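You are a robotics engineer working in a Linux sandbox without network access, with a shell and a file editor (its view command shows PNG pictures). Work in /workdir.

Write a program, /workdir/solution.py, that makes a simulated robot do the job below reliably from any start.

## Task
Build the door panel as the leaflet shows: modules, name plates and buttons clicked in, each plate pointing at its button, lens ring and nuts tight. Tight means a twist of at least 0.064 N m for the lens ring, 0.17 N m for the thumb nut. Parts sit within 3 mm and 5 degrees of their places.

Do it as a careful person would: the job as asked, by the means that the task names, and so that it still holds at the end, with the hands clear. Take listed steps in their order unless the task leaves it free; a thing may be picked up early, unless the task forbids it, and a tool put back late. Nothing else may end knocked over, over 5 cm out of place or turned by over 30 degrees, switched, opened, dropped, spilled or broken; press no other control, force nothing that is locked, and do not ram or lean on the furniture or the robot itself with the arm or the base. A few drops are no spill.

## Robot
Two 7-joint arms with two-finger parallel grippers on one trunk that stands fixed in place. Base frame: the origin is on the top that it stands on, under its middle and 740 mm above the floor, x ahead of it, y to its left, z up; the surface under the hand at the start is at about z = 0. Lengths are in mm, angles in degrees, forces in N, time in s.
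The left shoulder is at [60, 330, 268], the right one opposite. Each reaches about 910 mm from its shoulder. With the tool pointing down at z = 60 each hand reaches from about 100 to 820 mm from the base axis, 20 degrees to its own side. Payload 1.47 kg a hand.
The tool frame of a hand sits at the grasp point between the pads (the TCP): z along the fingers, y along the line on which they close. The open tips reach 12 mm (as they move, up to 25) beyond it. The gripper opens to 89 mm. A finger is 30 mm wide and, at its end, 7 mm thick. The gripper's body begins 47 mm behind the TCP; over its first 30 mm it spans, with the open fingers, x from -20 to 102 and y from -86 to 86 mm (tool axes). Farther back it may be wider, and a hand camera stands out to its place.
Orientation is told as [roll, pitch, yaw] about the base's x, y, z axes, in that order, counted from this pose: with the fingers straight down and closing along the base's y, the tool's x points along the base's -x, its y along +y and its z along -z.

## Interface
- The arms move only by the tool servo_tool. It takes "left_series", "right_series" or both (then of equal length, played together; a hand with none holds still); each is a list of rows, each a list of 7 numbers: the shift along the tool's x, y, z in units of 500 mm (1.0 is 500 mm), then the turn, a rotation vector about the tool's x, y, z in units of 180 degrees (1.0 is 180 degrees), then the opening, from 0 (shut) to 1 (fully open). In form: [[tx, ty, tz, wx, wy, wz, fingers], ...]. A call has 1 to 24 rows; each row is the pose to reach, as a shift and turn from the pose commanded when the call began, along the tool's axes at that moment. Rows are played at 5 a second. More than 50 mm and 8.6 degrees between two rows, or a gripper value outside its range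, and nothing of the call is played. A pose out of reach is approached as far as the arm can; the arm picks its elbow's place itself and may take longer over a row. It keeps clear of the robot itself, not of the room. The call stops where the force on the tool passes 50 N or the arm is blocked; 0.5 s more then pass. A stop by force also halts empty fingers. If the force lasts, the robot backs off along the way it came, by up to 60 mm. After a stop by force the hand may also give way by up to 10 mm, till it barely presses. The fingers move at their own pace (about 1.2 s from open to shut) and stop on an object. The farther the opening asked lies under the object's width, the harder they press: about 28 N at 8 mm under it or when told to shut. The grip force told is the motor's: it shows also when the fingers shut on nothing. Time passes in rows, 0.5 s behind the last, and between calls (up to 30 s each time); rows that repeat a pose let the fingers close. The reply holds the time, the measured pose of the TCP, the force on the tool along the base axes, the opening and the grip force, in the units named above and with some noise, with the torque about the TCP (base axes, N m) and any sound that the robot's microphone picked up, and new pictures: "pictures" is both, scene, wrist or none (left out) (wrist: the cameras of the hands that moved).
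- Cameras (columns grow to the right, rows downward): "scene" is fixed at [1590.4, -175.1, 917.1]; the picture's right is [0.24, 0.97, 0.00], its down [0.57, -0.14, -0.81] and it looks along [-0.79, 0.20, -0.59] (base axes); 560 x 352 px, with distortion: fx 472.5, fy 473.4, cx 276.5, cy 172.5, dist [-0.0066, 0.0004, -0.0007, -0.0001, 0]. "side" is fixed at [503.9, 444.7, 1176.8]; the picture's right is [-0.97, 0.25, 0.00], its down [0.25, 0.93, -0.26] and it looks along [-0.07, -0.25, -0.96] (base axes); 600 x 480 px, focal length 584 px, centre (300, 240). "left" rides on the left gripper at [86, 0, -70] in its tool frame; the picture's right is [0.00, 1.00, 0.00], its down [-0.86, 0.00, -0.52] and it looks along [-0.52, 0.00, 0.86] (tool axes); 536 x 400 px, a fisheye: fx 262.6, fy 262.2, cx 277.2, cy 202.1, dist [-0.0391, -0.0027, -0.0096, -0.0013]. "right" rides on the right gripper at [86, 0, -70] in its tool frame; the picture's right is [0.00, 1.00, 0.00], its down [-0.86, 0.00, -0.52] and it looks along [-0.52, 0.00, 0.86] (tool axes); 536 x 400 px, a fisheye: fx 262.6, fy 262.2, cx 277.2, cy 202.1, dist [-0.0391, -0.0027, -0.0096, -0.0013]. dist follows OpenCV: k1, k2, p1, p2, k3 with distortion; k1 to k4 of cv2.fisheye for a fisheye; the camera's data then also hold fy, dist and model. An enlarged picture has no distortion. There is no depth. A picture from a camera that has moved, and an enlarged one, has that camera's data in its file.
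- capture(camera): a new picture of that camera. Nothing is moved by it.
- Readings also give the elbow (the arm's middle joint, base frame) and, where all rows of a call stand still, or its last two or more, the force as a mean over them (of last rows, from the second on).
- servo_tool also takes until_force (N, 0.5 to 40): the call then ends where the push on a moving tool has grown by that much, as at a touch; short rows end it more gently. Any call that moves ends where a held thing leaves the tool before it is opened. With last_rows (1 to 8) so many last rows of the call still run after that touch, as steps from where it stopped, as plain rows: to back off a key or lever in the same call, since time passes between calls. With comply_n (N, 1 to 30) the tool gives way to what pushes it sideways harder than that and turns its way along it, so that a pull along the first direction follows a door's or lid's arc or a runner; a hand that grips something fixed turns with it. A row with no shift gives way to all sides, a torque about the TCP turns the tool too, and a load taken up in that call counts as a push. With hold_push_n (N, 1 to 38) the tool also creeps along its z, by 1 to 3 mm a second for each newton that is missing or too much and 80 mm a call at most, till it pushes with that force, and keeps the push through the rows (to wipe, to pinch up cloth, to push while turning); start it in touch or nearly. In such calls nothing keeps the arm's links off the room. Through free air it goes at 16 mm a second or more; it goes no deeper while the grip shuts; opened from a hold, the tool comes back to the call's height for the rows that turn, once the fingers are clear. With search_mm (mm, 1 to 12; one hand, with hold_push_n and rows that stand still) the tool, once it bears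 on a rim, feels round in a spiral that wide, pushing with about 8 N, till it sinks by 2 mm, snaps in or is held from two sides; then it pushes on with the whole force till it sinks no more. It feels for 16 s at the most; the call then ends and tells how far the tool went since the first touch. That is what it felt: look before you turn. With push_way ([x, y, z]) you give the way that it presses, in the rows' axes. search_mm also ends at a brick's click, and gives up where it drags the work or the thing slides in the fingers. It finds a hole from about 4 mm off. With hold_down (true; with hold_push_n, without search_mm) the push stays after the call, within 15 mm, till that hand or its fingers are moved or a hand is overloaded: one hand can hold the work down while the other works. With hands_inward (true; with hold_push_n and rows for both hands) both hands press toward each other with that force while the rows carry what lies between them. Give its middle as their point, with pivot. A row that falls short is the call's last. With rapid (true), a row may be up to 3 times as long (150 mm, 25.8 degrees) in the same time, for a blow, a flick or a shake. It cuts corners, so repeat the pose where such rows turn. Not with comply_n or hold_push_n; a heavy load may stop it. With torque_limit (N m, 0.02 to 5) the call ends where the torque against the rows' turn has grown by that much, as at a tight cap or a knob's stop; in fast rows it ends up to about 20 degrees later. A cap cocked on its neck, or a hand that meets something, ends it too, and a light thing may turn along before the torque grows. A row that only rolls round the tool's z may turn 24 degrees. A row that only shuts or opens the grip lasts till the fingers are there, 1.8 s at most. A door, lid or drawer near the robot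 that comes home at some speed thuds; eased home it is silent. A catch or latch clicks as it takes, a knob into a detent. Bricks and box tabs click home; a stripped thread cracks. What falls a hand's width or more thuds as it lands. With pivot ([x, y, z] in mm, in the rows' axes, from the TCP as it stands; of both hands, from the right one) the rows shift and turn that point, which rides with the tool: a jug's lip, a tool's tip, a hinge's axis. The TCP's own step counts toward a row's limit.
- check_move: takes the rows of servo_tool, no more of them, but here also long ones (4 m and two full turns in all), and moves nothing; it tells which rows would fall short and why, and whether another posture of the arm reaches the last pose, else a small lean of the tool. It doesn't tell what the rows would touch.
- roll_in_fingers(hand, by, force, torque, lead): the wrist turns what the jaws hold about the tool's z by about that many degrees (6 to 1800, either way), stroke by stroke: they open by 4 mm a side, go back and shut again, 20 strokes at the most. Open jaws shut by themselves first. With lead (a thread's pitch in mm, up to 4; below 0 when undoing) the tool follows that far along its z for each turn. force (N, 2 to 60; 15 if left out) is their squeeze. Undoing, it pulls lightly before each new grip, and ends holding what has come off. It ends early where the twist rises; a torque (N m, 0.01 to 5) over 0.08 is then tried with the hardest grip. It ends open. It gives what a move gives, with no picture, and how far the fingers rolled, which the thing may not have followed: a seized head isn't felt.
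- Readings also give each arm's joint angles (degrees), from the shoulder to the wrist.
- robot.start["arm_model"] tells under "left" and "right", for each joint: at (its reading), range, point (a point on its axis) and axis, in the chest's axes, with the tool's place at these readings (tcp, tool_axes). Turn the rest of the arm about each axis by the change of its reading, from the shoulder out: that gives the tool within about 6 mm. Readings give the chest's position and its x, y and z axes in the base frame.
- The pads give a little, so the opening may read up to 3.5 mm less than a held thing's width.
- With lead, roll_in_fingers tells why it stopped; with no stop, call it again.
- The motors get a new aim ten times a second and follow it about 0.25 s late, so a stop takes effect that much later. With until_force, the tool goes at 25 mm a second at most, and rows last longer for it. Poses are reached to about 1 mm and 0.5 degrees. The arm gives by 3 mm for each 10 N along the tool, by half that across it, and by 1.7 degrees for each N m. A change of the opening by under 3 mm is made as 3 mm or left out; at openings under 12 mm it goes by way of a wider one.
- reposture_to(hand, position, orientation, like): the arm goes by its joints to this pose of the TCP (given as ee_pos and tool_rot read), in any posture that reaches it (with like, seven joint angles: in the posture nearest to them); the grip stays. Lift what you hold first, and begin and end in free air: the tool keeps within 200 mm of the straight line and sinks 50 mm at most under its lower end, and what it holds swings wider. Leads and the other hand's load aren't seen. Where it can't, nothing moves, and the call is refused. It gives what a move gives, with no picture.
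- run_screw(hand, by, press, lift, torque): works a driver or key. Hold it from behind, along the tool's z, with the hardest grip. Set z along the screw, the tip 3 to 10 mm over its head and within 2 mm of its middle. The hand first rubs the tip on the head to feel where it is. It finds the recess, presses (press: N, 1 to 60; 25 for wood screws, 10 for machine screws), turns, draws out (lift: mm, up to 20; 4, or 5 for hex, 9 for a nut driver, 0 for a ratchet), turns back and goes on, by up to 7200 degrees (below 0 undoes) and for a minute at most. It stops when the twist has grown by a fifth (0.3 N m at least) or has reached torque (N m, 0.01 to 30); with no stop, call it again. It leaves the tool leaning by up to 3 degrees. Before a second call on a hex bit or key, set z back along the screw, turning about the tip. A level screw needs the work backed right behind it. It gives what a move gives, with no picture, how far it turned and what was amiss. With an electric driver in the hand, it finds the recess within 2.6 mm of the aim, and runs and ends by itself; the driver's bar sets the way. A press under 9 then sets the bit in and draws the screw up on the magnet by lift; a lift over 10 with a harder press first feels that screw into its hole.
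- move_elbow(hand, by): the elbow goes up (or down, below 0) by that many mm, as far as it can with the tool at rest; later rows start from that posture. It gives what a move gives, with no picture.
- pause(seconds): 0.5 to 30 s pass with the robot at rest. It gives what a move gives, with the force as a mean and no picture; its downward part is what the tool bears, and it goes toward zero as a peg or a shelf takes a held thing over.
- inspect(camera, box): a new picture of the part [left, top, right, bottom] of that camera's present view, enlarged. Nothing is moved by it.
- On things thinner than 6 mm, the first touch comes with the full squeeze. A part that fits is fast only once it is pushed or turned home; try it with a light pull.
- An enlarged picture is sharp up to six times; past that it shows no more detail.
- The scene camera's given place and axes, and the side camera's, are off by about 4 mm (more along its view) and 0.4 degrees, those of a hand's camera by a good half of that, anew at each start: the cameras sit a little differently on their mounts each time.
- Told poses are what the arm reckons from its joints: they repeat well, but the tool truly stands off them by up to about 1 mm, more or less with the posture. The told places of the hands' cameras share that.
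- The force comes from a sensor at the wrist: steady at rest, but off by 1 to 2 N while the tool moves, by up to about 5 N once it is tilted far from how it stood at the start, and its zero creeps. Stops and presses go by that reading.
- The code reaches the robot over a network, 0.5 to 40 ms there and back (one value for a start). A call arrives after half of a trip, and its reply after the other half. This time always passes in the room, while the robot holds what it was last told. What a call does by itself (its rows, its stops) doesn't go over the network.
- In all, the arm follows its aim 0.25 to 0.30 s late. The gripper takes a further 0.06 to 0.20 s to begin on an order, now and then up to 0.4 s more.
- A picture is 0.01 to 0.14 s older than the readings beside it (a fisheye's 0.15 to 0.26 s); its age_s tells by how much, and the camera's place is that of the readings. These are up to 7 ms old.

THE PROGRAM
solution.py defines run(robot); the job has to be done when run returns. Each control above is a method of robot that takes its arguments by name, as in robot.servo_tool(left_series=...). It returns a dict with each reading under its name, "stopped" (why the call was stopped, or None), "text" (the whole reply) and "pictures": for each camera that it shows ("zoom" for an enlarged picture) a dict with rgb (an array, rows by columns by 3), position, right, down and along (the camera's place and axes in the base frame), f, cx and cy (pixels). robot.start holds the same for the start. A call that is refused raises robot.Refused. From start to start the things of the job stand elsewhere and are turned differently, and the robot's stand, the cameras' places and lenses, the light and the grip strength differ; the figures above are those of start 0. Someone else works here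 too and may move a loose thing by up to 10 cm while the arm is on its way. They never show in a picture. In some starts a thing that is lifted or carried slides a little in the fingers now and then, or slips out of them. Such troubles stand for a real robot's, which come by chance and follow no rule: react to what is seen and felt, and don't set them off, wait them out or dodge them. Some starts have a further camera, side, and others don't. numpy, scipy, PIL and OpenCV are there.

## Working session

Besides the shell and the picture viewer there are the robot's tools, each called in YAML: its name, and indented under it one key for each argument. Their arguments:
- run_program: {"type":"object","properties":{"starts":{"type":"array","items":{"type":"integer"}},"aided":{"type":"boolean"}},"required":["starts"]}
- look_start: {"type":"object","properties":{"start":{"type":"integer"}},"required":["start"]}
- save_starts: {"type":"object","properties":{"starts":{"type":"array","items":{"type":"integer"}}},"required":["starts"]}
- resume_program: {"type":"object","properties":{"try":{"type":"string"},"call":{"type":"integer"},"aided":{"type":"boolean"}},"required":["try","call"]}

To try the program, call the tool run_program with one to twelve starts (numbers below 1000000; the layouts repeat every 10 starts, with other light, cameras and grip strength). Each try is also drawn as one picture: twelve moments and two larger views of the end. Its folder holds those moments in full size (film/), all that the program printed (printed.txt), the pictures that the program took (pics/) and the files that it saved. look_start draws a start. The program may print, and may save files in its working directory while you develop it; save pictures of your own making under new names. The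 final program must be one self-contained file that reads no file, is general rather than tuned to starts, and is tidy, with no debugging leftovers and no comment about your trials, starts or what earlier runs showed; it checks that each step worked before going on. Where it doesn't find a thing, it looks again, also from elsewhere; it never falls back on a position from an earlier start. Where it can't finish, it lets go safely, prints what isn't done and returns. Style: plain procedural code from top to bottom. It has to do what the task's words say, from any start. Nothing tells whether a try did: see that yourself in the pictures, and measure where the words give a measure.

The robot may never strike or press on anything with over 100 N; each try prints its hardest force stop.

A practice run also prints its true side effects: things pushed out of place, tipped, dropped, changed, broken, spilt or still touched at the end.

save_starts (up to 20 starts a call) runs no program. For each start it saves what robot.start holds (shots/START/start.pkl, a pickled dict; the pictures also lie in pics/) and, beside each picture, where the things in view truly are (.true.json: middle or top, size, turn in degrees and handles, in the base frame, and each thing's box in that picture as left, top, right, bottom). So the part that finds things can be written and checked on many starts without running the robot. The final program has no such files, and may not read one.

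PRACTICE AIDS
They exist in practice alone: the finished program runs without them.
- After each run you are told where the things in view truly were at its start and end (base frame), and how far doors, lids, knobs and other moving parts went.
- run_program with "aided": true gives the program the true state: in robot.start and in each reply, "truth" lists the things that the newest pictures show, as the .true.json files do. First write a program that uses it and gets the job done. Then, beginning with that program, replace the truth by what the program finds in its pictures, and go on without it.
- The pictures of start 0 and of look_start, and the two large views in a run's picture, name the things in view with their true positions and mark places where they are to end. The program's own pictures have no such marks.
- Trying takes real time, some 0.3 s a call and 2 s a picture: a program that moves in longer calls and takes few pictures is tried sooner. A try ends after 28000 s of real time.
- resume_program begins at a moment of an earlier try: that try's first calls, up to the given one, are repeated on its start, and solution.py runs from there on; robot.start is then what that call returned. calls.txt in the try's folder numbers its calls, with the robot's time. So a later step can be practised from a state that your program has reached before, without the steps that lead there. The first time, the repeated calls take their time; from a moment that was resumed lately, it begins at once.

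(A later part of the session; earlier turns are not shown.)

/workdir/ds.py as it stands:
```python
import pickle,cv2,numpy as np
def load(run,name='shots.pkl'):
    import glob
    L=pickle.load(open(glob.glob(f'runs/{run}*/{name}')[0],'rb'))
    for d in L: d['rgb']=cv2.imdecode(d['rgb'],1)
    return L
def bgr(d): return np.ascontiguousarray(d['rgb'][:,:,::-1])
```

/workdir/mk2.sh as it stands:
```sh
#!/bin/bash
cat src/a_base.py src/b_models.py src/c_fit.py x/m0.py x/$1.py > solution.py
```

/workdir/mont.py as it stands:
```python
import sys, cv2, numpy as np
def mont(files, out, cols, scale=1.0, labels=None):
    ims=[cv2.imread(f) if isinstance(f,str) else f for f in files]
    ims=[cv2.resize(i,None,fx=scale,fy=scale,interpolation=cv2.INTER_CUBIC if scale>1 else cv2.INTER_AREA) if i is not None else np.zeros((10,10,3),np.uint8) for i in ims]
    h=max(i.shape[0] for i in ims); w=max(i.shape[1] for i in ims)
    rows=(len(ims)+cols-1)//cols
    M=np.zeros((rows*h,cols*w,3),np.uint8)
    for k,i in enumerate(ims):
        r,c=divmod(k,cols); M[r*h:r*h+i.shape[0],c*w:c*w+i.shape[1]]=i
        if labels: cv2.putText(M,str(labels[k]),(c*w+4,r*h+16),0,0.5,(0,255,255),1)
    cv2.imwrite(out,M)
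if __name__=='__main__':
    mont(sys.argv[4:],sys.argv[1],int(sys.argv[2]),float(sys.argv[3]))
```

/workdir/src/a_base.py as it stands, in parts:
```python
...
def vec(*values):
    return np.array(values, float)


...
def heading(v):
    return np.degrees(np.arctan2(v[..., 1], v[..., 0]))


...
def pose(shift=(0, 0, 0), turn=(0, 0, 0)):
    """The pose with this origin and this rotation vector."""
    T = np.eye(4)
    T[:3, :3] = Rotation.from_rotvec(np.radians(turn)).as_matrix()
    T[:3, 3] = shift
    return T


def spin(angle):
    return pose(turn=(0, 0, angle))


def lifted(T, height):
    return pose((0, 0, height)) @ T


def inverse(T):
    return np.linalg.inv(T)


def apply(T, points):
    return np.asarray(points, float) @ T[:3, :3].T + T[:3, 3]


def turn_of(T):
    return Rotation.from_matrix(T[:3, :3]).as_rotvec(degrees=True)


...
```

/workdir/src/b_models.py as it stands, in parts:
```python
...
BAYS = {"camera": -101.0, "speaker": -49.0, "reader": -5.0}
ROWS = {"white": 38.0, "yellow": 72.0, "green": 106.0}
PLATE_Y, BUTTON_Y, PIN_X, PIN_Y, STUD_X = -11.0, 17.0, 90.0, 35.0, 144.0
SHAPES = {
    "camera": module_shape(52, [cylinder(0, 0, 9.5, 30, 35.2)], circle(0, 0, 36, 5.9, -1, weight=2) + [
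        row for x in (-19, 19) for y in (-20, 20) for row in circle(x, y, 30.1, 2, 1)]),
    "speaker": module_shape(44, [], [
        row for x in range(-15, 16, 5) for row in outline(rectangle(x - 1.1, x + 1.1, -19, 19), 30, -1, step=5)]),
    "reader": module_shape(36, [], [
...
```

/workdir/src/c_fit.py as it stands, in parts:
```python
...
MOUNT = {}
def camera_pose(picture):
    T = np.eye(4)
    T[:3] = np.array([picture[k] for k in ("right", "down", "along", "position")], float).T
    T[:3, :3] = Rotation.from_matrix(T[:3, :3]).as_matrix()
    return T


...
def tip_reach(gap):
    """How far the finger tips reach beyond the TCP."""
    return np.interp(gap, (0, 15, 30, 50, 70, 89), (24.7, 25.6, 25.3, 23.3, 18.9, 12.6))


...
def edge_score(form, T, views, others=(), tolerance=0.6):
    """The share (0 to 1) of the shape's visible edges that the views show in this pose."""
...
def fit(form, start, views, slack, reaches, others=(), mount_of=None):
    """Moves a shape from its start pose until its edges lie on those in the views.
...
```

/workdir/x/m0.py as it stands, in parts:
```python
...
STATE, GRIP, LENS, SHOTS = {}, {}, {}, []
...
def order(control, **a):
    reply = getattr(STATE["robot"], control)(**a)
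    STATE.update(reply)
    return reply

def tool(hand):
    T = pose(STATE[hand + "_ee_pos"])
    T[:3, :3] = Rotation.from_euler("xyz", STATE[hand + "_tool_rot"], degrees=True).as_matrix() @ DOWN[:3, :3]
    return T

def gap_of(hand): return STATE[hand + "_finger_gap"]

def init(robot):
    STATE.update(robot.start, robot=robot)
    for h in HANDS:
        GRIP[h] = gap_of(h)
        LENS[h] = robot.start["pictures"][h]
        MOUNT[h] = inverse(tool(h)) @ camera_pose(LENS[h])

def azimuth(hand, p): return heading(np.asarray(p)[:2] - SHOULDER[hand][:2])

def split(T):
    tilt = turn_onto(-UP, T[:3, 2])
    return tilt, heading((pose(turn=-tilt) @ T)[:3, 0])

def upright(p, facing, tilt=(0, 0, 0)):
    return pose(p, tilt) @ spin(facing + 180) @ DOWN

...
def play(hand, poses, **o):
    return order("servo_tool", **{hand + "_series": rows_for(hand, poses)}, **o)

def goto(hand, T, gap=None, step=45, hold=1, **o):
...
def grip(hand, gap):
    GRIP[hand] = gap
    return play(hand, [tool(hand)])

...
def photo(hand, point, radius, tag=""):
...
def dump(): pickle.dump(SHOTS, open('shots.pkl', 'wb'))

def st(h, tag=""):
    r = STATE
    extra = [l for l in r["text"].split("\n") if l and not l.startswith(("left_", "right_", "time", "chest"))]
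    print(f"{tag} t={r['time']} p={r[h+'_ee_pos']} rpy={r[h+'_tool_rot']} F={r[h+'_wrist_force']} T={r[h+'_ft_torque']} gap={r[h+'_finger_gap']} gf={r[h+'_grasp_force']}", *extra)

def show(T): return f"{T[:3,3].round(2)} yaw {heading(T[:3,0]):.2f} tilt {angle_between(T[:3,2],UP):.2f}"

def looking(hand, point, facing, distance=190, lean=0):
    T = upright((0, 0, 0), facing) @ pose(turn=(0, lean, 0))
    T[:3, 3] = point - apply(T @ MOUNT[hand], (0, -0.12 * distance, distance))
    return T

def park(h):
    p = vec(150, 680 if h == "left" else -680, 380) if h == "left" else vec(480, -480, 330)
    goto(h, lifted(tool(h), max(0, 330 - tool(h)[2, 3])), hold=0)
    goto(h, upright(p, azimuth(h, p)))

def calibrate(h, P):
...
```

run_program:
  starts: [1]

```text
start 1: the program ran to its end; ended at 91 s after 69 calls; force stops 0; side effects: none; picture: runs/010_start1/film.png
truly, at the start (base frame, mm): side rail middle [494.0, 70.0, 23.0], turned 135.0 degrees; end block middle [410.0, 304.0, 16.0], turned 123.0 degrees; side rail middle [610.0, 71.0, 23.0], turned -26.0 degrees; end block middle [291.0, 303.0, 18.0], turned 135.0 degrees; camera module middle [580.0, -191.0, 26.0], turned 135.0 degrees; speaker module middle [500.0, -300.0, 15.0], turned 2.0 degrees; reader module middle [641.0, -120.0, 23.0], turned -149.0 degrees; lens ring middle [701.0, -214.0, 14.0], turned -59.0 degrees; white name plate middle [65.0, 210.0, 9.0], turned 65.0 degrees; call button middle [290.0, 167.0, 16.0], turned 42.0 degrees; yellow name plate middle [237.0, 131.0, 16.0], turned 135.0 degrees; call button middle [243.0, 257.0, 16.0], turned -54.0 degrees; green name plate middle [194.0, 173.0, 16.0], turned 135.0 degrees; call button middle [151.0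, 269.0, 16.0], turned -112.0 degrees; thumb nut middle [228.0, 313.0, 16.0], turned -117.0 degrees; thumb nut middle [258.0, 415.0, 11.0], turned -141.0 degrees
truly, at the end (base frame, mm): side rail middle [495.0, 70.0, 23.0], turned 135.0 degrees; end block middle [410.0, 304.0, 16.0], turned 123.0 degrees; side rail middle [610.0, 71.0, 23.0], turned -26.0 degrees; end block middle [291.0, 303.0, 18.0], turned 135.0 degrees; camera module middle [496.0, -72.0, 42.0], turned 135.0 degrees; speaker module middle [459.0, -35.0, 35.0], turned -45.0 degrees; reader module middle [428.0, -3.0, 38.0], turned 135.0 degrees; lens ring middle [701.0, -214.0, 14.0], turned -59.0 degrees; white name plate middle [65.0, 210.0, 9.0], turned 65.0 degrees; call button middle [290.0, 167.0, 16.0], turned 42.0 degrees; yellow name plate middle [237.0, 131.0, 16.0], turned 135.0 degrees; call button middle [243.0, 257.0, 16.0], turned -54.0 degrees; green name plate middle [195.0, 173.0, 16.0], turned 135.0 degrees; call button middle [151.0, 269.0, 16.0], turned -112.0 degrees; thumb nut middle [228.0, 313.0, 16.0], turned -117.0 degrees; thumb nut middle [258.0, 415.0, 11.0], turned -141.0 degrees
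, 0.0] gap=54.1 gf=27.9 right joints allow a turn about the tool's z of: [130.0, -300.0]
push 24 t=63.2 p=[459.9, -35.4, 64.7] rpy=[-0.1, 0.2, 134.9] F=[-9.0, -6.3, 24.1] T=[-0.51, 0.42, -0.05] gap=54.1 gf=28.0 right joints allow a turn about the tool's z of: [130.0, -300.0] heard: snap
open t=64.8 p=[459.8, -35.5, 64.7] rpy=[-0.1, 0.2, 134.9] F=[0.1, 0.3, -0.2] T=[-0.05, 0.01, 0.0] gap=70.4 gf=0.0 right joints allow a turn about the tool's z of: [130.0, -300.0]
reader [ 641.78 -119.83    7.7 ] yaw 31.15 tilt 0.32 0.8608015664113919
at t=75.1 p=[641.2, -120.6, 52.3] rpy=[-0.2, 0.5, -148.5] F=[0.1, 0.3, -0.1] T=[-0.05, 0.01, 0.0] gap=70.4 gf=0.1 right joints allow a turn about the tool's z of: [210.0, -190.0]
shut t=76.4 p=[640.4, -120.4, 52.7] rpy=[-0.2, 0.5, -148.5] F=[-0.1, 0.1, 0.2] T=[-0.04, 0.02, 0.0] gap=54.1 gf=28.3 right joints allow a turn about the tool's z of: [210.0, -190.0]
up t=77.6 p=[640.9, -120.9, 123.1] rpy=[-0.2, 0.5, -148.5] F=[0.2, 0.1, -0.7] T=[-0.02, 0.02, 0.0] gap=54.1 gf=28.1 right joints allow a turn about the tool's z of: [210.0, -190.0]
in hand [-0.62  0.36 -0.86] [-0.13 -0.18  0.11] 0.8105704154556328
over t=81.7 p=[428.5, -4.1, 89.0] rpy=[-0.3, -0.1, 135.2] F=[0.1, 0.0, -0.5] T=[0.0, 0.03, 0.0] gap=54.1 gf=28.2 right joints allow a turn about the tool's z of: [130.0, -270.0]
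rel [-5.62 -0.21 34.87] [-4.03 -0.21 34.98] [-0.05 -0.07  0.  ]
touch t=83.1 p=[428.6, -3.5, 79.8] rpy=[-0.2, -0.1, 135.1] F=[0.0, -0.1, -0.7] T=[-0.1, 0.06, -0.02] gap=54.1 gf=28.1 right joints allow a turn about the tool's z of: [130.0, -270.0] stopped in row 4 (right hand): the force on the tool changed by as much as was asked; the commanded pose now lies on the row's line, as far along as the tool got
  bottom [-5.35 -0.65 25.92]
push 8 t=84.5 p=[428.5, -3.0, 74.0] rpy=[-0.2, -0.1, 135.1] F=[-4.3, -3.4, 9.4] T=[-0.16, 0.07, -0.02] gap=54.1 gf=28.5 right joints allow a turn about the tool's z of: [130.0, -300.0]
push 16 t=85.9 p=[428.3, -2.9, 73.2] rpy=[-0.2, -0.1, 135.1] F=[-7.2, -6.0, 16.6] T=[-0.22, 0.18, 0.0] gap=54.1 gf=28.4 right joints allow a turn about the tool's z of: [130.0, -300.0]
push 24 t=87.2 p=[428.4, -2.8, 68.7] rpy=[-0.2, -0.1, 135.1] F=[-7.6, -7.0, 17.3] T=[-0.15, 0.21, 0.01] gap=54.1 gf=27.9 right joints allow a turn about the tool's z of: [130.0, -300.0]
open t=89.3 p=[428.2, -2.9, 67.7] rpy=[-0.2, -0.1, 135.1] F=[0.2, 0.2, 0.0] T=[-0.03, 0.04, -0.01] gap=70.1 gf=0.1 right joints allow a turn about the tool's z of: [130.0, -300.0]
```

```bash
cd /workdir && sed 's/right joints allow[^]]*]//' runs/010_start1/printed.txt | head -34; python3 - <<'E'
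from ds import *
from mont import mont
import numpy as np
L=load('010')
g=lambda d:(255*(bgr(d)/255.)**0.7).astype(np.uint8)
mont([g(L[i]) for i in (0,6,7,8,11,12,17,18)],'v/a.png',4,0.9)
E
```

```text
panel [ 4.2472e+02 -3.4000e-01  8.0000e+00] yaw 134.88 tilt 0.00 0.73095064388543 [-1.12740351  0.78678427  0.9382658 ] [0.13083582 0.15874857 0.14092649]
camera [ 580.18 -191.78    7.87] yaw -45.11 tilt 0.09 0.8125351339179633
at t=31.0 p=[580.2, -191.4, 53.3] rpy=[0.1, 0.2, 135.2] F=[0.1, 0.0, -0.2] T=[0.0, 0.01, -0.01] gap=72.0 gf=0.0 
shut t=32.4 p=[580.1, -191.5, 53.1] rpy=[0.1, 0.2, 135.2] F=[0.2, 0.1, -0.1] T=[-0.02, 0.0, 0.0] gap=54.1 gf=27.6 
up t=33.6 p=[580.2, -191.4, 123.6] rpy=[0.1, 0.2, 135.1] F=[0.0, 0.2, -0.7] T=[-0.04, 0.0, 0.0] gap=54.1 gf=27.9 
in hand [-0.54  0.24 -1.06] [0.07 0.09 0.04] 0.7228749507754053
over t=36.2 p=[496.2, -71.7, 89.1] rpy=[0.1, 0.2, 135.2] F=[0.2, -0.1, -0.7] T=[0.02, 0.03, 0.0] gap=54.1 gf=27.9 
rel [-100.73   -0.39   34.61] [-100.56   -0.29   34.62] [ 0.01 -0.1  -0.03]
touch t=37.8 p=[496.2, -72.2, 77.6] rpy=[0.1, 0.2, 135.1] F=[-0.2, -0.5, 0.0] T=[-0.02, 0.01, 0.0] gap=54.1 gf=27.5  stopped in row 5 (right hand): the force on the tool changed by as much as was asked; the commanded pose now lies on the row's line, as far along as the tool got
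  bottom [-1.0106e+02 -4.0000e-02  2.3300e+01]
push 8 t=39.2 p=[496.5, -72.0, 76.1] rpy=[0.1, 0.2, 135.2] F=[-3.1, -2.3, 6.3] T=[-0.05, 0.12, 0.0] gap=54.1 gf=27.8 
push 16 t=40.5 p=[496.3, -72.2, 70.3] rpy=[0.2, 0.2, 135.2] F=[-7.2, -4.6, 14.2] T=[-0.12, 0.19, 0.01] gap=54.1 gf=28.0 
push 24 t=41.9 p=[496.6, -72.0, 68.9] rpy=[0.2, 0.2, 135.2] F=[-11.4, -7.1, 23.1] T=[-0.2, 0.28, 0.01] gap=54.1 gf=27.8 
open t=43.8 p=[496.4, -72.1, 68.9] rpy=[0.1, 0.2, 135.2] F=[0.1, 0.0, -0.3] T=[0.0, 0.02, -0.01] gap=70.4 gf=0.0 
speaker [ 5.0030e+02 -3.0023e+02  4.0000e-01] yaw 1.45 tilt 0.09 0.7392859278478441
at t=51.6 p=[500.6, -301.0, 44.7] rpy=[0.1, 0.2, -178.5] F=[0.0, -0.1, -0.1] T=[0.01, 0.0, 0.0] gap=70.4 gf=0.0 
shut t=53.0 p=[500.5, -300.9, 44.7] rpy=[0.1, 0.2, -178.5] F=[0.1, 0.0, 0.1] T=[0.02, -0.01, 0.0] gap=54.1 gf=27.9 
up t=54.2 p=[500.1, -300.6, 115.1] rpy=[0.1, 0.2, -178.5] F=[0.1, 0.2, -0.8] T=[-0.03, 0.02, 0.0] gap=54.1 gf=27.4 
in hand [-0.05 -0.66 -1.33] [-0.11 -0.07  0.02] 0.7601259971856149
over t=57.4 p=[458.7, -36.5, 88.6] rpy=[-0.1, 0.0, 134.9] F=[0.1, 0.1, -0.8] T=[-0.01, 0.02, 0.0] gap=54.1 gf=28.3 
rel [-48.93   1.25  34.56] [-47.14   1.3   34.7 ] [ 0.05 -0.03 -0.01]
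touch t=59.1 p=[459.9, -35.7, 74.7] rpy=[-0.2, 0.0, 134.9] F=[1.3, 1.1, -3.3] T=[0.0, -0.03, -0.01] gap=54.1 gf=27.7  stopped in row 5 (right hand): the force on the tool changed by as much as was asked; the commanded pose now lies on the row's line, as far along as the tool got
  bottom [-49.49  -0.24  21.07]
push 8 t=60.5 p=[459.7, -35.4, 70.9] rpy=[-0.2, 0.1, 134.9] F=[-1.3, -2.4, 5.8] T=[-0.06, 0.05, 0.0] gap=54.1 gf=27.5 
push 16 t=61.8 p=[459.9, -35.6, 68.6] rpy=[-0.1, 0.0, 134.9] F=[-5.9, -5.6, 16.0] T=[-0.18, 0.2, 0.0] gap=54.1 gf=27.9 
push 24 t=63.2 p=[459.9, -35.4, 64.7] rpy=[-0.1, 0.2, 134.9] F=[-9.0, -6.3, 24.1] T=[-0.51, 0.42, -0.05] gap=54.1 gf=28.0  heard: snap
open t=64.8 p=[459.8, -35.5, 64.7] rpy=[-0.1, 0.2, 134.9] F=[0.1, 0.3, -0.2] T=[-0.05, 0.01, 0.0] gap=70.4 gf=0.0 
reader [ 641.78 -119.83    7.7 ] yaw 31.15 tilt 0.32 0.8608015664113919
at t=75.1 p=[641.2, -120.6, 52.3] rpy=[-0.2, 0.5, -148.5] F=[0.1, 0.3, -0.1] T=[-0.05, 0.01, 0.0] gap=70.4 gf=0.1 
shut t=76.4 p=[640.4, -120.4, 52.7] rpy=[-0.2, 0.5, -148.5] F=[-0.1, 0.1, 0.2] T=[-0.04, 0.02, 0.0] gap=54.1 gf=28.3 
up t=77.6 p=[640.9, -120.9, 123.1] rpy=[-0.2, 0.5, -148.5] F=[0.2, 0.1, -0.7] T=[-0.02, 0.02, 0.0] gap=54.1 gf=28.1 
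in hand [-0.62  0.36 -0.86] [-0.13 -0.18  0.11] 0.8105704154556328
over t=81.7 p=[428.5, -4.1, 89.0] rpy=[-0.3, -0.1, 135.2] F=[0.1, 0.0, -0.5] T=[0.0, 0.03, 0.0] gap=54.1 gf=28.2 
rel [-5.62 -0.21 34.87] [-4.03 -0.21 34.98] [-0.05 -0.07  0.  ]
```

View /workdir/v/a.png

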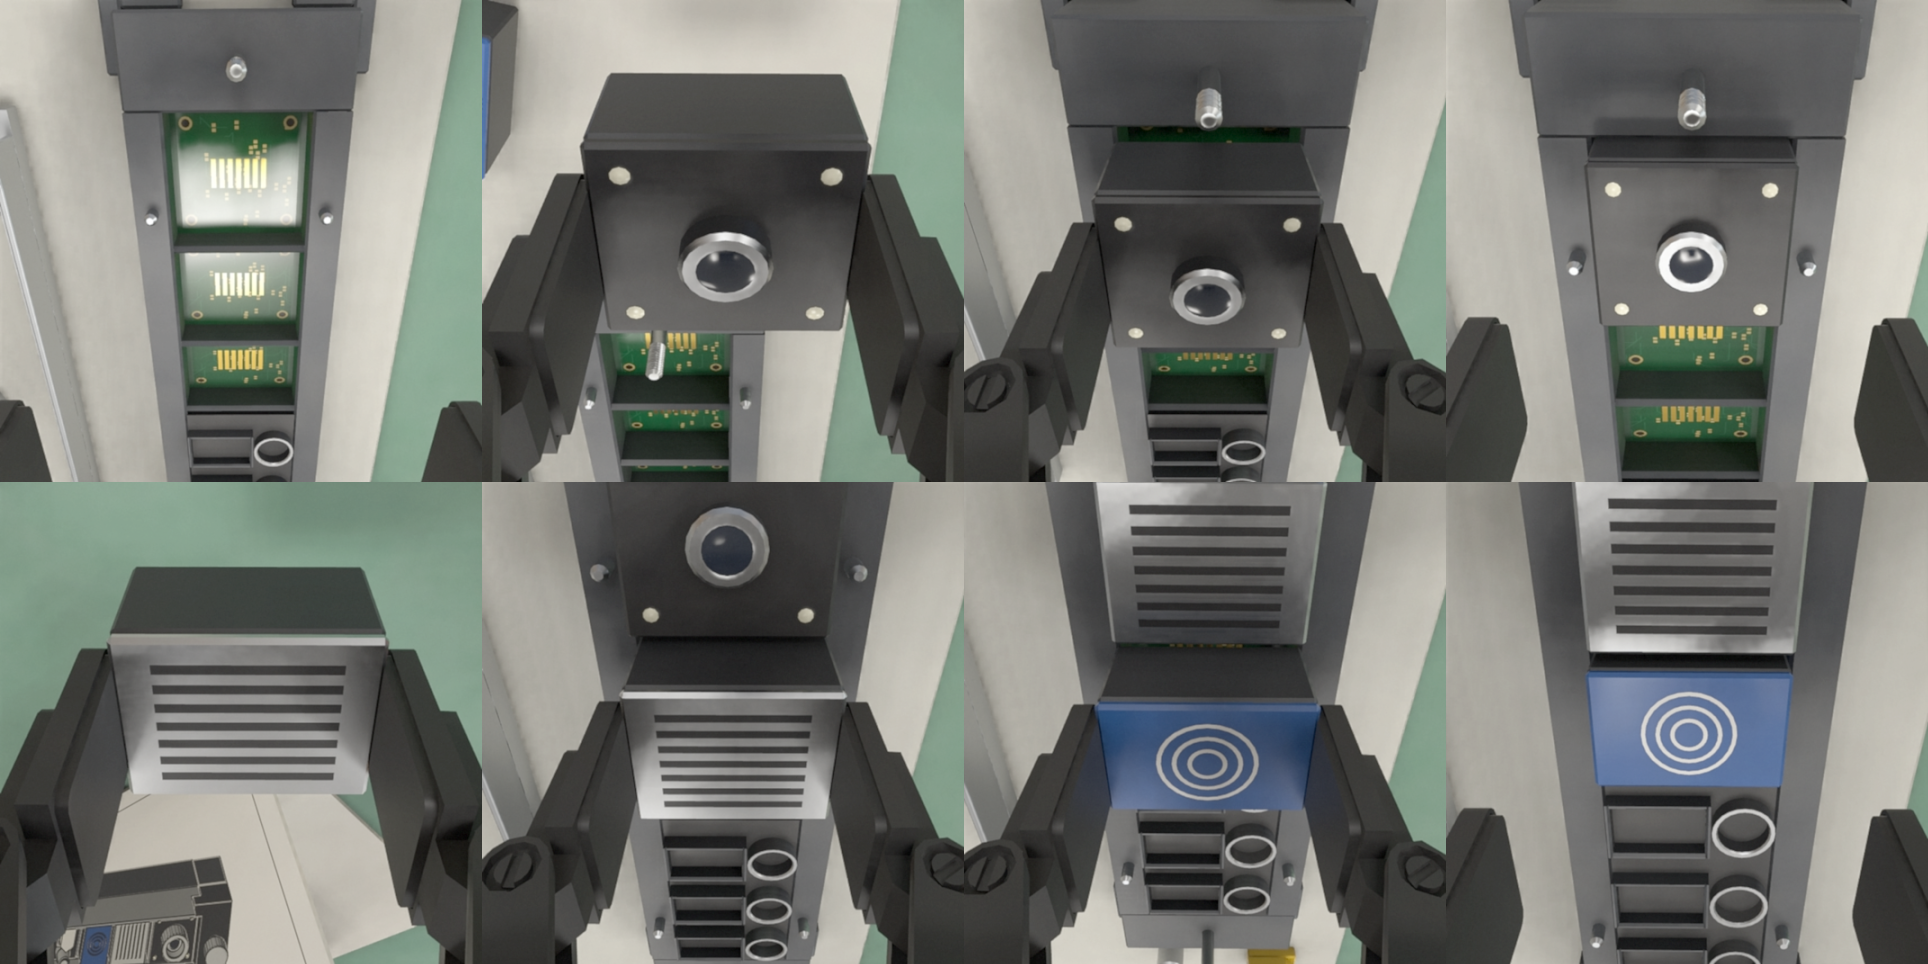

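```bash
cd /workdir
python3 - <<'E'
import re
s=open('x/m0.py').read()
s=s.replace('''        LENS[h] = robot.start["pictures"][h]
        MOUNT[h] = inverse(tool(h)) @ camera_pose(LENS[h])
''','''        if "arm_model" in robot.start and robot.start["time"] == 0:
            LENS[h] = robot.start["pictures"][h]
            MOUNT[h] = inverse(tool(h)) @ camera_pose(LENS[h])
        else:
            LENS[h] = dict(f=262.6, cx=277.2, cy=202.1, dist=[-0.0391, -0.0027, -0.0096, -0.0013])
            MOUNT[h] = inverse(tool(h)) @ camera_pose(robot.capture(camera=h)["pictures"][h])
''')
s=s.replace('''not l.startswith(("left_", "right_", "time", "chest"))''','''not l.startswith(("left_", "right_", "time", "chest", "left joints", "right joints"))''')
s+='''
def settle(h, T):
    goto(h, T, hold=1)
    for _ in range(2):
        if np.linalg.norm(tool(h)[:3, 3] - T[:3, 3]) < 0.3: break
        play(h, [T])

def pick(h, name, T, hold, gap, width, radius):
    F = SHAPES[name]; p = apply(T, F["middle"]); G = T @ hold
    vs = []
    for lean in (20, -5):
        goto(h, looking(h, p, heading(G[:3, 0]), 180, lean), gap=gap, hold=2); vs.append(photo(h, p, radius, name))
    rnd = name in ("ring", "nut", "button")
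    T = fit(F, T, vs, (3, 3, .5, 1, 1, .01 if rnd else 3), (3, 2, 1.5, 1, .7, .5)); print(name, show(T), edge_score(F, T, vs))
    G = T @ hold
    goto(h, lifted(G, 35), hold=0); goto(h, G, step=20); settle(h, G); st(h, "at")
    grip(h, max(0, width - 10)); st(h, "shut")
    H = inverse(tool(h)) @ T
    goto(h, lifted(tool(h), 80)); st(h, "up")
    v = photo(h, apply(tool(h) @ H, F["middle"]), radius, name + " held")
    T2 = fit(F, tool(h) @ H, [v], (2, 2, 1, 2, 2, .01 if rnd else 2), (3, 2, 1.5, 1, .7, .5)); H2 = inverse(tool(h)) @ T2
    print("in hand", H[:3, 3].round(2), H2[:3, 3].round(2), turn_of(H2 @ inverse(H)).round(2), edge_score(F, T2, [v]))
    return H, H2

def hold_of(tip_height, width, yaw=0, x=0, y=0):
    """tool pose in the part's frame: yaw = direction the camera faces"""
    return upright((x, y, tip_height + tip_reach(width)), yaw)
'''
open('x/m0.py','w').write(s)
E
cat > x/e8.py <<'E'

def run(robot):
    init(robot); h = "right"
    print(list(robot.start))
    P = calibrate(h, pose((424.8, -0.4, 8), (0, 0, 134.9)))
    P = pose((424.75, -0.35, 8), (0, 0, 134.9))
    for name, gap, extra in (("reader", 20, dict(comply_n=2)), ("camera", 26, {})):
        G = P @ pose((BAYS[name], 0, 0)) @ hold_of(46, gap, 180)
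        goto(h, lifted(G, 30), gap=gap, hold=3); settle(h, lifted(G, 3)); st(h, name)
        for f in (10, 15, 20, 25, 30, 35):
            try:
                r = play(h, [tool(h)] * 4, hold_push_n=f, **extra); st(h, f"push {f}")
            except robot.Refused as e:
                print("refused", e); extra = {}; continue
            if "snap" in r["text"]: break
        goto(h, lifted(tool(h), 50)); st(h, "up")
    T = pose((701, -214, 8))
    H, H2 = pick(h, "ring", T, hold_of(4, 29, azimuth(h, T[:3, 3])), 45, 29, 30)
    H2[2, 3] = H[2, 3]; H2[:2, 3] = (H2[:2, 3] + H[:2, 3]) / 2
    p = apply(P, (BAYS["camera"], 0, 42))
    G = upright(p, azimuth(h, p) + 120) @ pose(-H2[:3, 3])
    goto(h, lifted(G, 40), hold=0); settle(h, lifted(G, 9)); st(h, "over")
    photo(h, p, 35, "ring over")
    goto(h, lifted(G, -2), step=2, hold=0, until_force=3); st(h, "touch"); print("  above seat", (tool(h)[:3, 3] - G[:3, 3]).round(2))
    play(h, [tool(h)] * 3, hold_push_n=4); st(h, "push"); print("  above seat", (tool(h)[:3, 3] - G[:3, 3]).round(2))
    photo(h, p, 35, "ring on")
    for k in range(4):
        r = play(h, [tool(h) @ spin(10 * j) for j in range(1, 7)], hold_push_n=3, torque_limit=0.08); st(h, "turn"); print("  above seat", (tool(h)[:3, 3] - G[:3, 3]).round(2))
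        if r["stopped"]: break
    photo(h, p, 35, "ring turned")
    dump()
E
./mk2.sh e8; python3 -c "import solution"
```

```text
(no output)
```

resume_program:
  try: "010_start1"
  call: 69

```text
start 1: the program ran to its end; ended at 157 s after 53 calls; force stops 0; side effects: panel ring is still touched; picture: runs/011_start1/film.png
truly, at the start (base frame, mm): side rail middle [494.0, 70.0, 23.0], turned 135.0 degrees; end block middle [410.0, 304.0, 16.0], turned 123.0 degrees; side rail middle [610.0, 71.0, 23.0], turned -26.0 degrees; end block middle [291.0, 303.0, 18.0], turned 135.0 degrees; camera module middle [580.0, -191.0, 26.0], turned 135.0 degrees; speaker module middle [500.0, -300.0, 15.0], turned 2.0 degrees; reader module middle [641.0, -120.0, 23.0], turned -149.0 degrees; lens ring middle [701.0, -214.0, 14.0], turned -59.0 degrees; white name plate middle [65.0, 210.0, 9.0], turned 65.0 degrees; call button middle [290.0, 167.0, 16.0], turned 42.0 degrees; yellow name plate middle [237.0, 131.0, 16.0], turned 135.0 degrees; call button middle [243.0, 257.0, 16.0], turned -54.0 degrees; green name plate middle [194.0, 173.0, 16.0], turned 135.0 degrees; call button middle [151.0, 269.0, 16.0], turned -112.0 degrees; thumb nut middle [228.0, 313.0, 16.0], turned -117.0 degrees; thumb nut middle [258.0, 415.0, 11.0], turned -141.0 degrees
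truly, at the end (base frame, mm): side rail middle [495.0, 70.0, 23.0], turned 135.0 degrees; end block middle [410.0, 304.0, 16.0], turned 123.0 degrees; side rail middle [610.0, 72.0, 23.0], turned -26.0 degrees; end block middle [291.0, 303.0, 18.0], turned 135.0 degrees; camera module middle [496.0, -72.0, 38.0], turned 135.0 degrees; speaker module middle [459.0, -35.0, 35.0], turned -45.0 degrees; reader module middle [428.0, -3.0, 35.0], turned 135.0 degrees; lens ring middle [496.0, -72.0, 57.0], turned -156.0 degrees; white name plate middle [65.0, 210.0, 9.0], turned 65.0 degrees; call button middle [290.0, 167.0, 16.0], turned 42.0 degrees; yellow name plate middle [237.0, 131.0, 16.0], turned 135.0 degrees; call button middle [243.0, 257.0, 16.0], turned -54.0 degrees; green name plate middle [195.0, 173.0, 16.0], turned 135.0 degrees; call button middle [151.0, 270.0, 16.0], turned -112.0 degrees; thumb nut middle [229.0, 313.0, 16.0], turned -117.0 degrees; thumb nut middle [258.0, 415.0, 11.0], turned -141.0 degrees
 -71.4, 79.6] rpy=[-0.3, 0.0, 134.9] F=[-5.9, -3.6, 13.6] T=[-0.31, 0.42, -0.03] gap=22.4 gf=5.0
push 15 t=122.9 p=[498.2, -70.2, 79.4] rpy=[-0.2, -0.1, 134.9] F=[-2.1, -1.2, 14.9] T=[-0.13, 0.15, -0.01] gap=23.7 gf=3.2
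push 20 t=124.3 p=[498.1, -70.2, 79.3] rpy=[-0.4, -0.1, 134.9] F=[-4.5, -2.8, 19.6] T=[-0.18, 0.3, -0.01] gap=23.7 gf=3.2
push 25 t=125.6 p=[498.3, -70.1, 79.0] rpy=[-0.4, -0.1, 134.9] F=[-6.9, -4.3, 24.9] T=[-0.2, 0.35, -0.01] gap=24.0 gf=4.6
push 30 t=127.0 p=[498.1, -69.9, 75.0] rpy=[-0.2, 0.0, 134.9] F=[-9.0, -5.3, 29.2] T=[-0.31, 0.43, 0.0] gap=24.3 gf=5.9 heard: snap
up t=127.9 p=[495.5, -72.0, 108.2] rpy=[-0.2, -0.1, 135.0] F=[0.0, -0.1, -0.2] T=[0.01, 0.0, 0.0] gap=26.4 gf=0.1 stopped in row 3 (right hand): the held thing left the tool; the commanded pose is now the measured one
ring [ 700.67 -214.95    8.  ] yaw -0.00 tilt 0.02 0.6530268431736103
at t=137.1 p=[701.4, -215.1, 37.2] rpy=[-0.1, -0.4, -169.3] F=[0.1, 0.0, -0.1] T=[-0.01, 0.02, 0.0] gap=45.6 gf=0.1
shut t=139.0 p=[701.5, -215.1, 37.2] rpy=[-0.2, -0.3, -169.3] F=[0.3, 0.2, 0.0] T=[-0.03, 0.05, 0.0] gap=27.2 gf=27.8
up t=140.2 p=[700.9, -215.1, 117.9] rpy=[-0.1, -0.4, -169.4] F=[0.2, 0.2, -0.2] T=[-0.03, 0.03, -0.01] gap=26.9 gf=27.1
in hand [-0.64 -0.2  29.2 ] [-1.61 -0.14 29.06] [ 0.06  0.46 -0.  ] 0.7000207477008071
over t=147.1 p=[494.9, -71.6, 89.2] rpy=[0.2, -0.3, -29.7] F=[0.2, 0.3, 0.0] T=[-0.05, 0.04, 0.0] gap=26.9 gf=27.1
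touch t=149.0 p=[495.5, -72.0, 81.3] rpy=[0.1, -0.2, -29.3] F=[0.8, -0.5, -0.2] T=[-0.06, 0.02, 0.0] gap=26.9 gf=27.0 stopped in row 7 (right hand): the force on the tool changed by as much as was asked; the commanded pose now lies on the row's line, as far along as the tool got
  above seat [ 0.35 -0.8   2.1 ]
push t=150.2 p=[496.0, -72.2, 78.9] rpy=[0.0, 0.1, -29.3] F=[0.9, -2.1, 4.2] T=[-0.06, 0.05, 0.0] gap=26.9 gf=27.1
  above seat [ 0.85 -1.   -0.3 ]
turn t=152.1 p=[496.2, -71.9, 78.8] rpy=[0.2, -0.1, -89.3] F=[1.9, -0.9, 2.8] T=[-0.07, 0.07, 0.02] gap=26.9 gf=27.5
  above seat [ 1.05 -0.7  -0.4 ]
turn t=153.8 p=[496.7, -72.3, 78.8] rpy=[0.2, 0.1, -149.2] F=[3.0, -1.2, 2.3] T=[-0.1, -0.14, 0.02] gap=26.9 gf=27.3
  above seat [ 1.55 -1.1  -0.4 ]
turn t=155.6 p=[496.7, -72.6, 78.6] rpy=[0.1, 0.2, 150.5] F=[2.5, -3.4, 3.2] T=[-0.07, -0.13, 0.01] gap=26.9 gf=27.3
  above seat [ 1.55 -1.4  -0.6 ]
turn t=157.4 p=[496.3, -72.8, 78.5] rpy=[-0.1, 0.3, 90.7] F=[0.5, -3.2, 4.1] T=[-0.01, 0.03, 0.02] gap=26.9 gf=27.1
  above seat [ 1.15 -1.6  -0.7 ]
```

```bash
cd /workdir && head -14 runs/011_start1/printed.txt | cut -c1-420; tail -3 runs/011_start1/calls.txt; python3 - <<'E'
from ds import *
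from mont import mont
import numpy as np
L=load('011')
g=lambda d:(255*(bgr(d)/255.)**0.7).astype(np.uint8)
mont([g(L[i]) for i in (6,7,8,9)],'v/a.png',4,0.9)
E
```

```text
['stopped', 'text', 'time', 'left_ee_pos', 'left_tool_rot', 'left_wrist_force', 'left_ft_torque', 'left_finger_gap', 'left_grasp_force', 'left_joint angles', 'left_elbow', 'right_ee_pos', 'right_tool_rot', 'right_wrist_force', 'right_ft_torque', 'right_finger_gap', 'right_grasp_force', 'right_joint angles', 'right_elbow', 'chest position', 'chest axes', '2.50 times; it has an f, cx and cy of its own', 'pictures', 'ar
panel [424.97  -0.97   8.  ] yaw 134.91 tilt 0.00 0.6859828704578615 [-2.36479477  0.28233627  0.33807951] [0.1088387  0.25044348 0.10499435]
reader t=109.1 p=[428.3, -4.1, 82.7] rpy=[0.0, 0.4, 135.1] F=[0.3, 0.1, 0.0] T=[-0.02, 0.04, 0.0] gap=20.0 gf=0.1
push 10 t=110.5 p=[428.4, -3.6, 78.4] rpy=[-0.1, 0.2, 135.1] F=[-2.1, -2.9, 11.1] T=[-0.06, 0.21, 0.03] gap=20.3 gf=1.5
push 15 t=111.9 p=[428.4, -3.6, 78.3] rpy=[0.0, 0.0, 135.1] F=[-1.4, -1.3, 14.8] T=[-0.06, 0.14, -0.02] gap=20.3 gf=1.1
push 20 t=113.9 p=[428.4, -3.5, 74.9] rpy=[0.0, 0.0, 135.2] F=[0.8, 0.5, 14.5] T=[0.02, 0.02, -0.02] gap=19.5 gf=3.7 heard: snap
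up t=114.7 p=[424.5, -7.3, 115.1] rpy=[0.7, -0.1, 135.2] F=[0.4, 0.0, -0.1] T=[-0.01, 0.08, 0.0] gap=22.4 gf=0.1 stopped in row 3 (right hand): the held thing left the tool; the commanded pose is now the measured one
camera t=119.0 p=[495.7, -72.2, 82.8] rpy=[-0.1, 0.2, 135.1] F=[0.0, 0.3, 0.0] T=[-0.04, 0.0, 0.0] gap=26.4 gf=0.1
push 10 t=121.0 p=[496.7, -71.4, 79.6] rpy=[-0.3, 0.0, 134.9] F=[-5.9, -3.6, 13.6] T=[-0.31, 0.42, -0.03] gap=22.4 gf=5.0
push 15 t=122.9 p=[498.2, -70.2, 79.4] rpy=[-0.2, -0.1, 134.9] F=[-2.1, -1.2, 14.9] T=[-0.13, 0.15, -0.01] gap=23.7 gf=3.2
push 20 t=124.3 p=[498.1, -70.2, 79.3] rpy=[-0.4, -0.1, 134.9] F=[-4.5, -2.8, 19.6] T=[-0.18, 0.3, -0.01] gap=23.7 gf=3.2
push 25 t=125.6 p=[498.3, -70.1, 79.0] rpy=[-0.4, -0.1, 134.9] F=[-6.9, -4.3, 24.9] T=[-0.2, 0.35, -0.01] gap=24.0 gf=4.6
push 30 t=127.0 p=[498.1, -69.9, 75.0] rpy=[-0.2, 0.0, 134.9] F=[-9.0, -5.3, 29.2] T=[-0.31, 0.43, 0.0] gap=24.3 gf=5.9 heard: snap
up t=127.9 p=[495.5, -72.0, 108.2] rpy=[-0.2, -0.1, 135.0] F=[0.0, -0.1, -0.2] T=[0.01, 0.0, 0.0] gap=26.4 gf=0.1 stopped in row 3 (right hand): the held thing left the tool; the commanded pose is now the measured one
120 155.6 s servo_tool
121 157.4 s servo_tool
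122 157.4 s inspect
```

View /workdir/v/a.png

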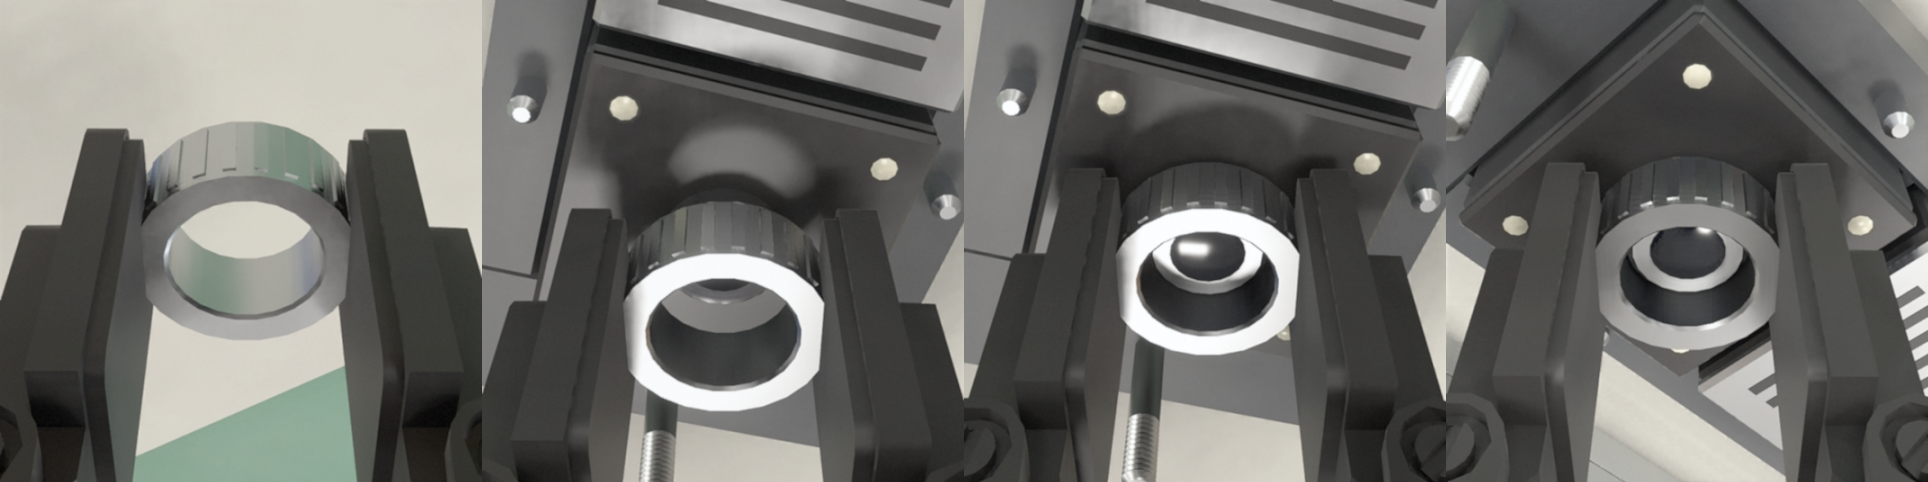

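```bash
cd /workdir
python3 - <<'E'
s=open('x/m0.py').read()
s=s.replace('''        if r["stopped"]: break
    return r
''','''        if r["stopped"]:
            if "left the tool" in r["stopped"]: print("left the tool"); return goto(hand, T, gap, step, hold, **o)
            break
    return r
''')
s=s.replace('''        GRIP[h] = gap_of(h)
''','''        GRIP[h] = gap_of(h) - (10 if STATE[h + "_grasp_force"] > 10 else 0)
''')
open('x/m0.py','w').write(s)
E
cat > x/e9.py <<'E'

def put(h, P, name, goal, H, over, radius):
    F = SHAPES[name]
    G = goal @ inverse(H)
    goto(h, lifted(G, 55), hold=0); settle(h, lifted(G, over + 3)); st(h, "over")
    photo(h, apply(goal, (0, 0, 12)), radius, name + " over")
    goto(h, lifted(G, -2), step=2, hold=0, until_force=3); st(h, "touch"); print("  above seat", (tool(h)[:3, 3] - G[:3, 3]).round(2))
    for f in (5, 10, 15, 20, 25, 30):
        r = play(h, [tool(h)] * 3, hold_push_n=f); st(h, f"push {f}"); print("  above seat", (tool(h)[:3, 3] - G[:3, 3]).round(2))
        if "snap" in r["text"]: break
    grip(h, gap_of(h) + 7)
    goto(h, lifted(tool(h), 45), hold=2)
    photo(h, apply(goal, (0, 0, 12)), radius, name + " done")

def run(robot):
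    init(robot); h = "right"
    for k in range(3):
        t0 = time.time()
        r = order("roll_in_fingers", hand=h, by=1440, force=15, torque=0.1, lead=0.75); st(h, "roll"); print({k: v for k, v in r.items() if not k.startswith(("left", "right", "text", "chest"))}, time.time() - t0)
        if "twist" in r["text"] or "torque" in r["text"].split("chest axes")[-1]: break
    goto(h, lifted(tool(h), 50), hold=2)
    photo(h, vec(496, -72, 55), 35, "ring done")
    park(h); h = "left"
    P = calibrate(h, pose((424.8, -0.4, 8), (0, 0, 134.9)))
    T = pose((237, 131, 8), (0, 0, 135))
    H, H2 = pick(h, "plate", T, hold_of(8, 18, -90), 32, 18, 30)
    H2[2, 3] = H[2, 3]; H2[:2, 3] = (H2[:2, 3] + H[:2, 3]) / 2
    put(h, P, "plate", P @ pose((ROWS["yellow"], PLATE_Y, 30)), H2, 6, 50)
    T = pose((290, 167, 8))
    H, H2 = pick(h, "button", T, hold_of(8, 16, 45), 30, 16, 25)
    H2[2, 3] = H[2, 3]; H2[:2, 3] = (H2[:2, 3] + H[:2, 3]) / 2
    put(h, P, "button", P @ pose((ROWS["yellow"], BUTTON_Y, 30), (0, 0, -135)), H2, 6, 50)
    dump()
E
./mk2.sh e9; python3 -c "import solution"
```

```text
(no output)
```

resume_program:
  try: "011_start1"
  call: 122

```text
start 1: the program ran to its end; ended at 279 s after 68 calls; force stops 0; side effects: none; picture: runs/012_start1/film.png
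truly, at the start (base frame, mm): side rail middle [494.0, 70.0, 23.0], turned 135.0 degrees; end block middle [410.0, 304.0, 16.0], turned 123.0 degrees; side rail middle [610.0, 71.0, 23.0], turned -26.0 degrees; end block middle [291.0, 303.0, 18.0], turned 135.0 degrees; camera module middle [580.0, -191.0, 26.0], turned 135.0 degrees; speaker module middle [500.0, -300.0, 15.0], turned 2.0 degrees; reader module middle [641.0, -120.0, 23.0], turned -149.0 degrees; lens ring middle [701.0, -214.0, 14.0], turned -59.0 degrees; white name plate middle [65.0, 210.0, 9.0], turned 65.0 degrees; call button middle [290.0, 167.0, 16.0], turned 42.0 degrees; yellow name plate middle [237.0, 131.0, 16.0], turned 135.0 degrees; call button middle [243.0, 257.0, 16.0], turned -54.0 degrees; green name plate middle [194.0, 173.0, 16.0], turned 135.0 degrees; call button middle [151.0, 269.0, 16.0], turned -112.0 degrees; thumb nut middle [228.0, 313.0, 16.0], turned -117.0 degrees; thumb nut middle [258.0, 415.0, 11.0], turned -141.0 degrees
truly, at the end (base frame, mm): side rail middle [495.0, 70.0, 23.0], turned 135.0 degrees; end block middle [410.0, 304.0, 16.0], turned 123.0 degrees; side rail middle [610.0, 71.0, 23.0], turned -26.0 degrees; end block middle [291.0, 303.0, 18.0], turned 135.0 degrees; camera module middle [496.0, -72.0, 38.0], turned 134.0 degrees; speaker module middle [459.0, -35.0, 35.0], turned -45.0 degrees; reader module middle [428.0, -3.0, 35.0], turned 135.0 degrees; lens ring middle [496.0, -72.0, 56.0], turned 71.0 degrees; white name plate middle [65.0, 210.0, 9.0], turned 65.0 degrees; call button middle [361.0, 39.0, 46.0], turned 41.0 degrees; yellow name plate middle [381.0, 58.0, 46.0], turned 135.0 degrees; call button middle [243.0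, 257.0, 16.0], turned -54.0 degrees; green name plate middle [195.0, 173.0, 16.0], turned 135.0 degrees; call button middle [151.0, 269.0, 16.0], turned -112.0 degrees; thumb nut middle [229.0, 313.0, 16.0], turned -117.0 degrees; thumb nut middle [258.0, 415.0, 11.0], turned -141.0 degrees
 0.42 -0.61  1.09]
push 10 t=247.6 p=[381.5, 58.9, 73.5] rpy=[-0.2, -0.1, -135.3] F=[-4.1, 2.3, 11.0] T=[0.03, 0.16, 0.05] gap=17.9 gf=26.7
  above seat [ 0.42 -0.51  0.99]
push 15 t=248.8 p=[381.5, 58.8, 73.6] rpy=[-0.2, -0.1, -135.2] F=[-5.9, 3.7, 15.6] T=[0.07, 0.21, 0.08] gap=17.9 gf=26.8
  above seat [ 0.42 -0.61  1.09]
push 20 t=250.0 p=[381.6, 58.7, 73.5] rpy=[-0.3, -0.1, -135.2] F=[-7.7, 5.2, 20.1] T=[0.11, 0.25, 0.11] gap=17.9 gf=27.5
  above seat [ 0.52 -0.71  0.99]
push 25 t=251.1 p=[381.6, 58.7, 73.5] rpy=[-0.3, -0.1, -135.2] F=[-9.4, 6.6, 24.7] T=[0.15, 0.3, 0.11] gap=17.9 gf=27.1
  above seat [ 0.52 -0.71  0.99]
push 30 t=252.3 p=[381.1, 58.7, 72.3] rpy=[-0.3, 0.0, -135.3] F=[-11.3, 8.1, 29.2] T=[0.22, 0.3, 0.06] gap=17.9 gf=27.5 heard: snap
  above seat [ 0.02 -0.71 -0.21]
button [289.95 166.7    8.07] yaw -0.00 tilt 0.04 0.7070081386197818
at t=263.3 p=[290.1, 166.6, 41.9] rpy=[0.4, -0.3, -135.0] F=[0.4, 0.3, -0.1] T=[-0.04, 0.06, 0.01] gap=30.1 gf=0.1
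shut t=264.6 p=[290.1, 166.5, 41.9] rpy=[0.4, -0.3, -135.0] F=[0.5, 0.3, -0.1] T=[-0.05, 0.06, 0.01] gap=16.0 gf=24.3
up t=265.8 p=[290.3, 166.6, 122.5] rpy=[0.4, -0.3, -135.0] F=[0.3, 0.5, -0.3] T=[-0.07, 0.04, 0.0] gap=16.0 gf=23.9
in hand [ 0.21 -0.48 33.82] [ 0.48  0.14 33.99] [0.05 0.25 0.  ] 0.7294722644212507
over t=269.0 p=[360.9, 39.2, 80.9] rpy=[0.4, -0.6, -135.0] F=[0.4, 0.4, -0.4] T=[-0.06, 0.06, 0.0] gap=16.0 gf=24.8
touch t=270.9 p=[360.7, 39.1, 73.3] rpy=[0.4, -0.6, -135.5] F=[0.5, 0.2, 0.1] T=[-0.05, 0.05, 0.01] gap=16.0 gf=23.9 stopped in row 6 (left hand): the force on the tool changed by as much as was asked; the commanded pose now lies on the row's line, as far along as the tool got
  above seat [-0.21 -0.1   1.48]
push 5 t=272.0 p=[361.3, 38.6, 72.9] rpy=[0.5, -0.5, -135.5] F=[-1.0, 1.8, 6.1] T=[-0.01, 0.07, 0.01] gap=16.0 gf=24.3
  above seat [ 0.39 -0.6   1.08]
push 10 t=273.2 p=[361.3, 38.6, 72.8] rpy=[0.5, -0.5, -135.5] F=[-1.9, 3.9, 10.7] T=[0.04, 0.09, 0.01] gap=16.0 gf=24.6
  above seat [ 0.39 -0.6   0.98]
push 15 t=274.4 p=[361.3, 38.6, 72.7] rpy=[0.4, -0.5, -135.5] F=[-3.5, 5.5, 15.3] T=[0.1, 0.14, 0.0] gap=16.0 gf=23.7
  above seat [ 0.39 -0.6   0.88]
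push 20 t=275.6 p=[361.4, 38.6, 72.6] rpy=[0.4, -0.5, -135.5] F=[-5.1, 7.2, 20.0] T=[0.12, 0.2, 0.0] gap=16.0 gf=23.9
  above seat [ 0.49 -0.6   0.78]
push 25 t=276.7 p=[360.9, 38.9, 70.0] rpy=[0.3, -0.5, -135.4] F=[-6.1, 7.8, 22.0] T=[0.21, 0.23, 0.02] gap=16.0 gf=24.6 heard: snap
  above seat [-0.01 -0.3  -1.82]
```

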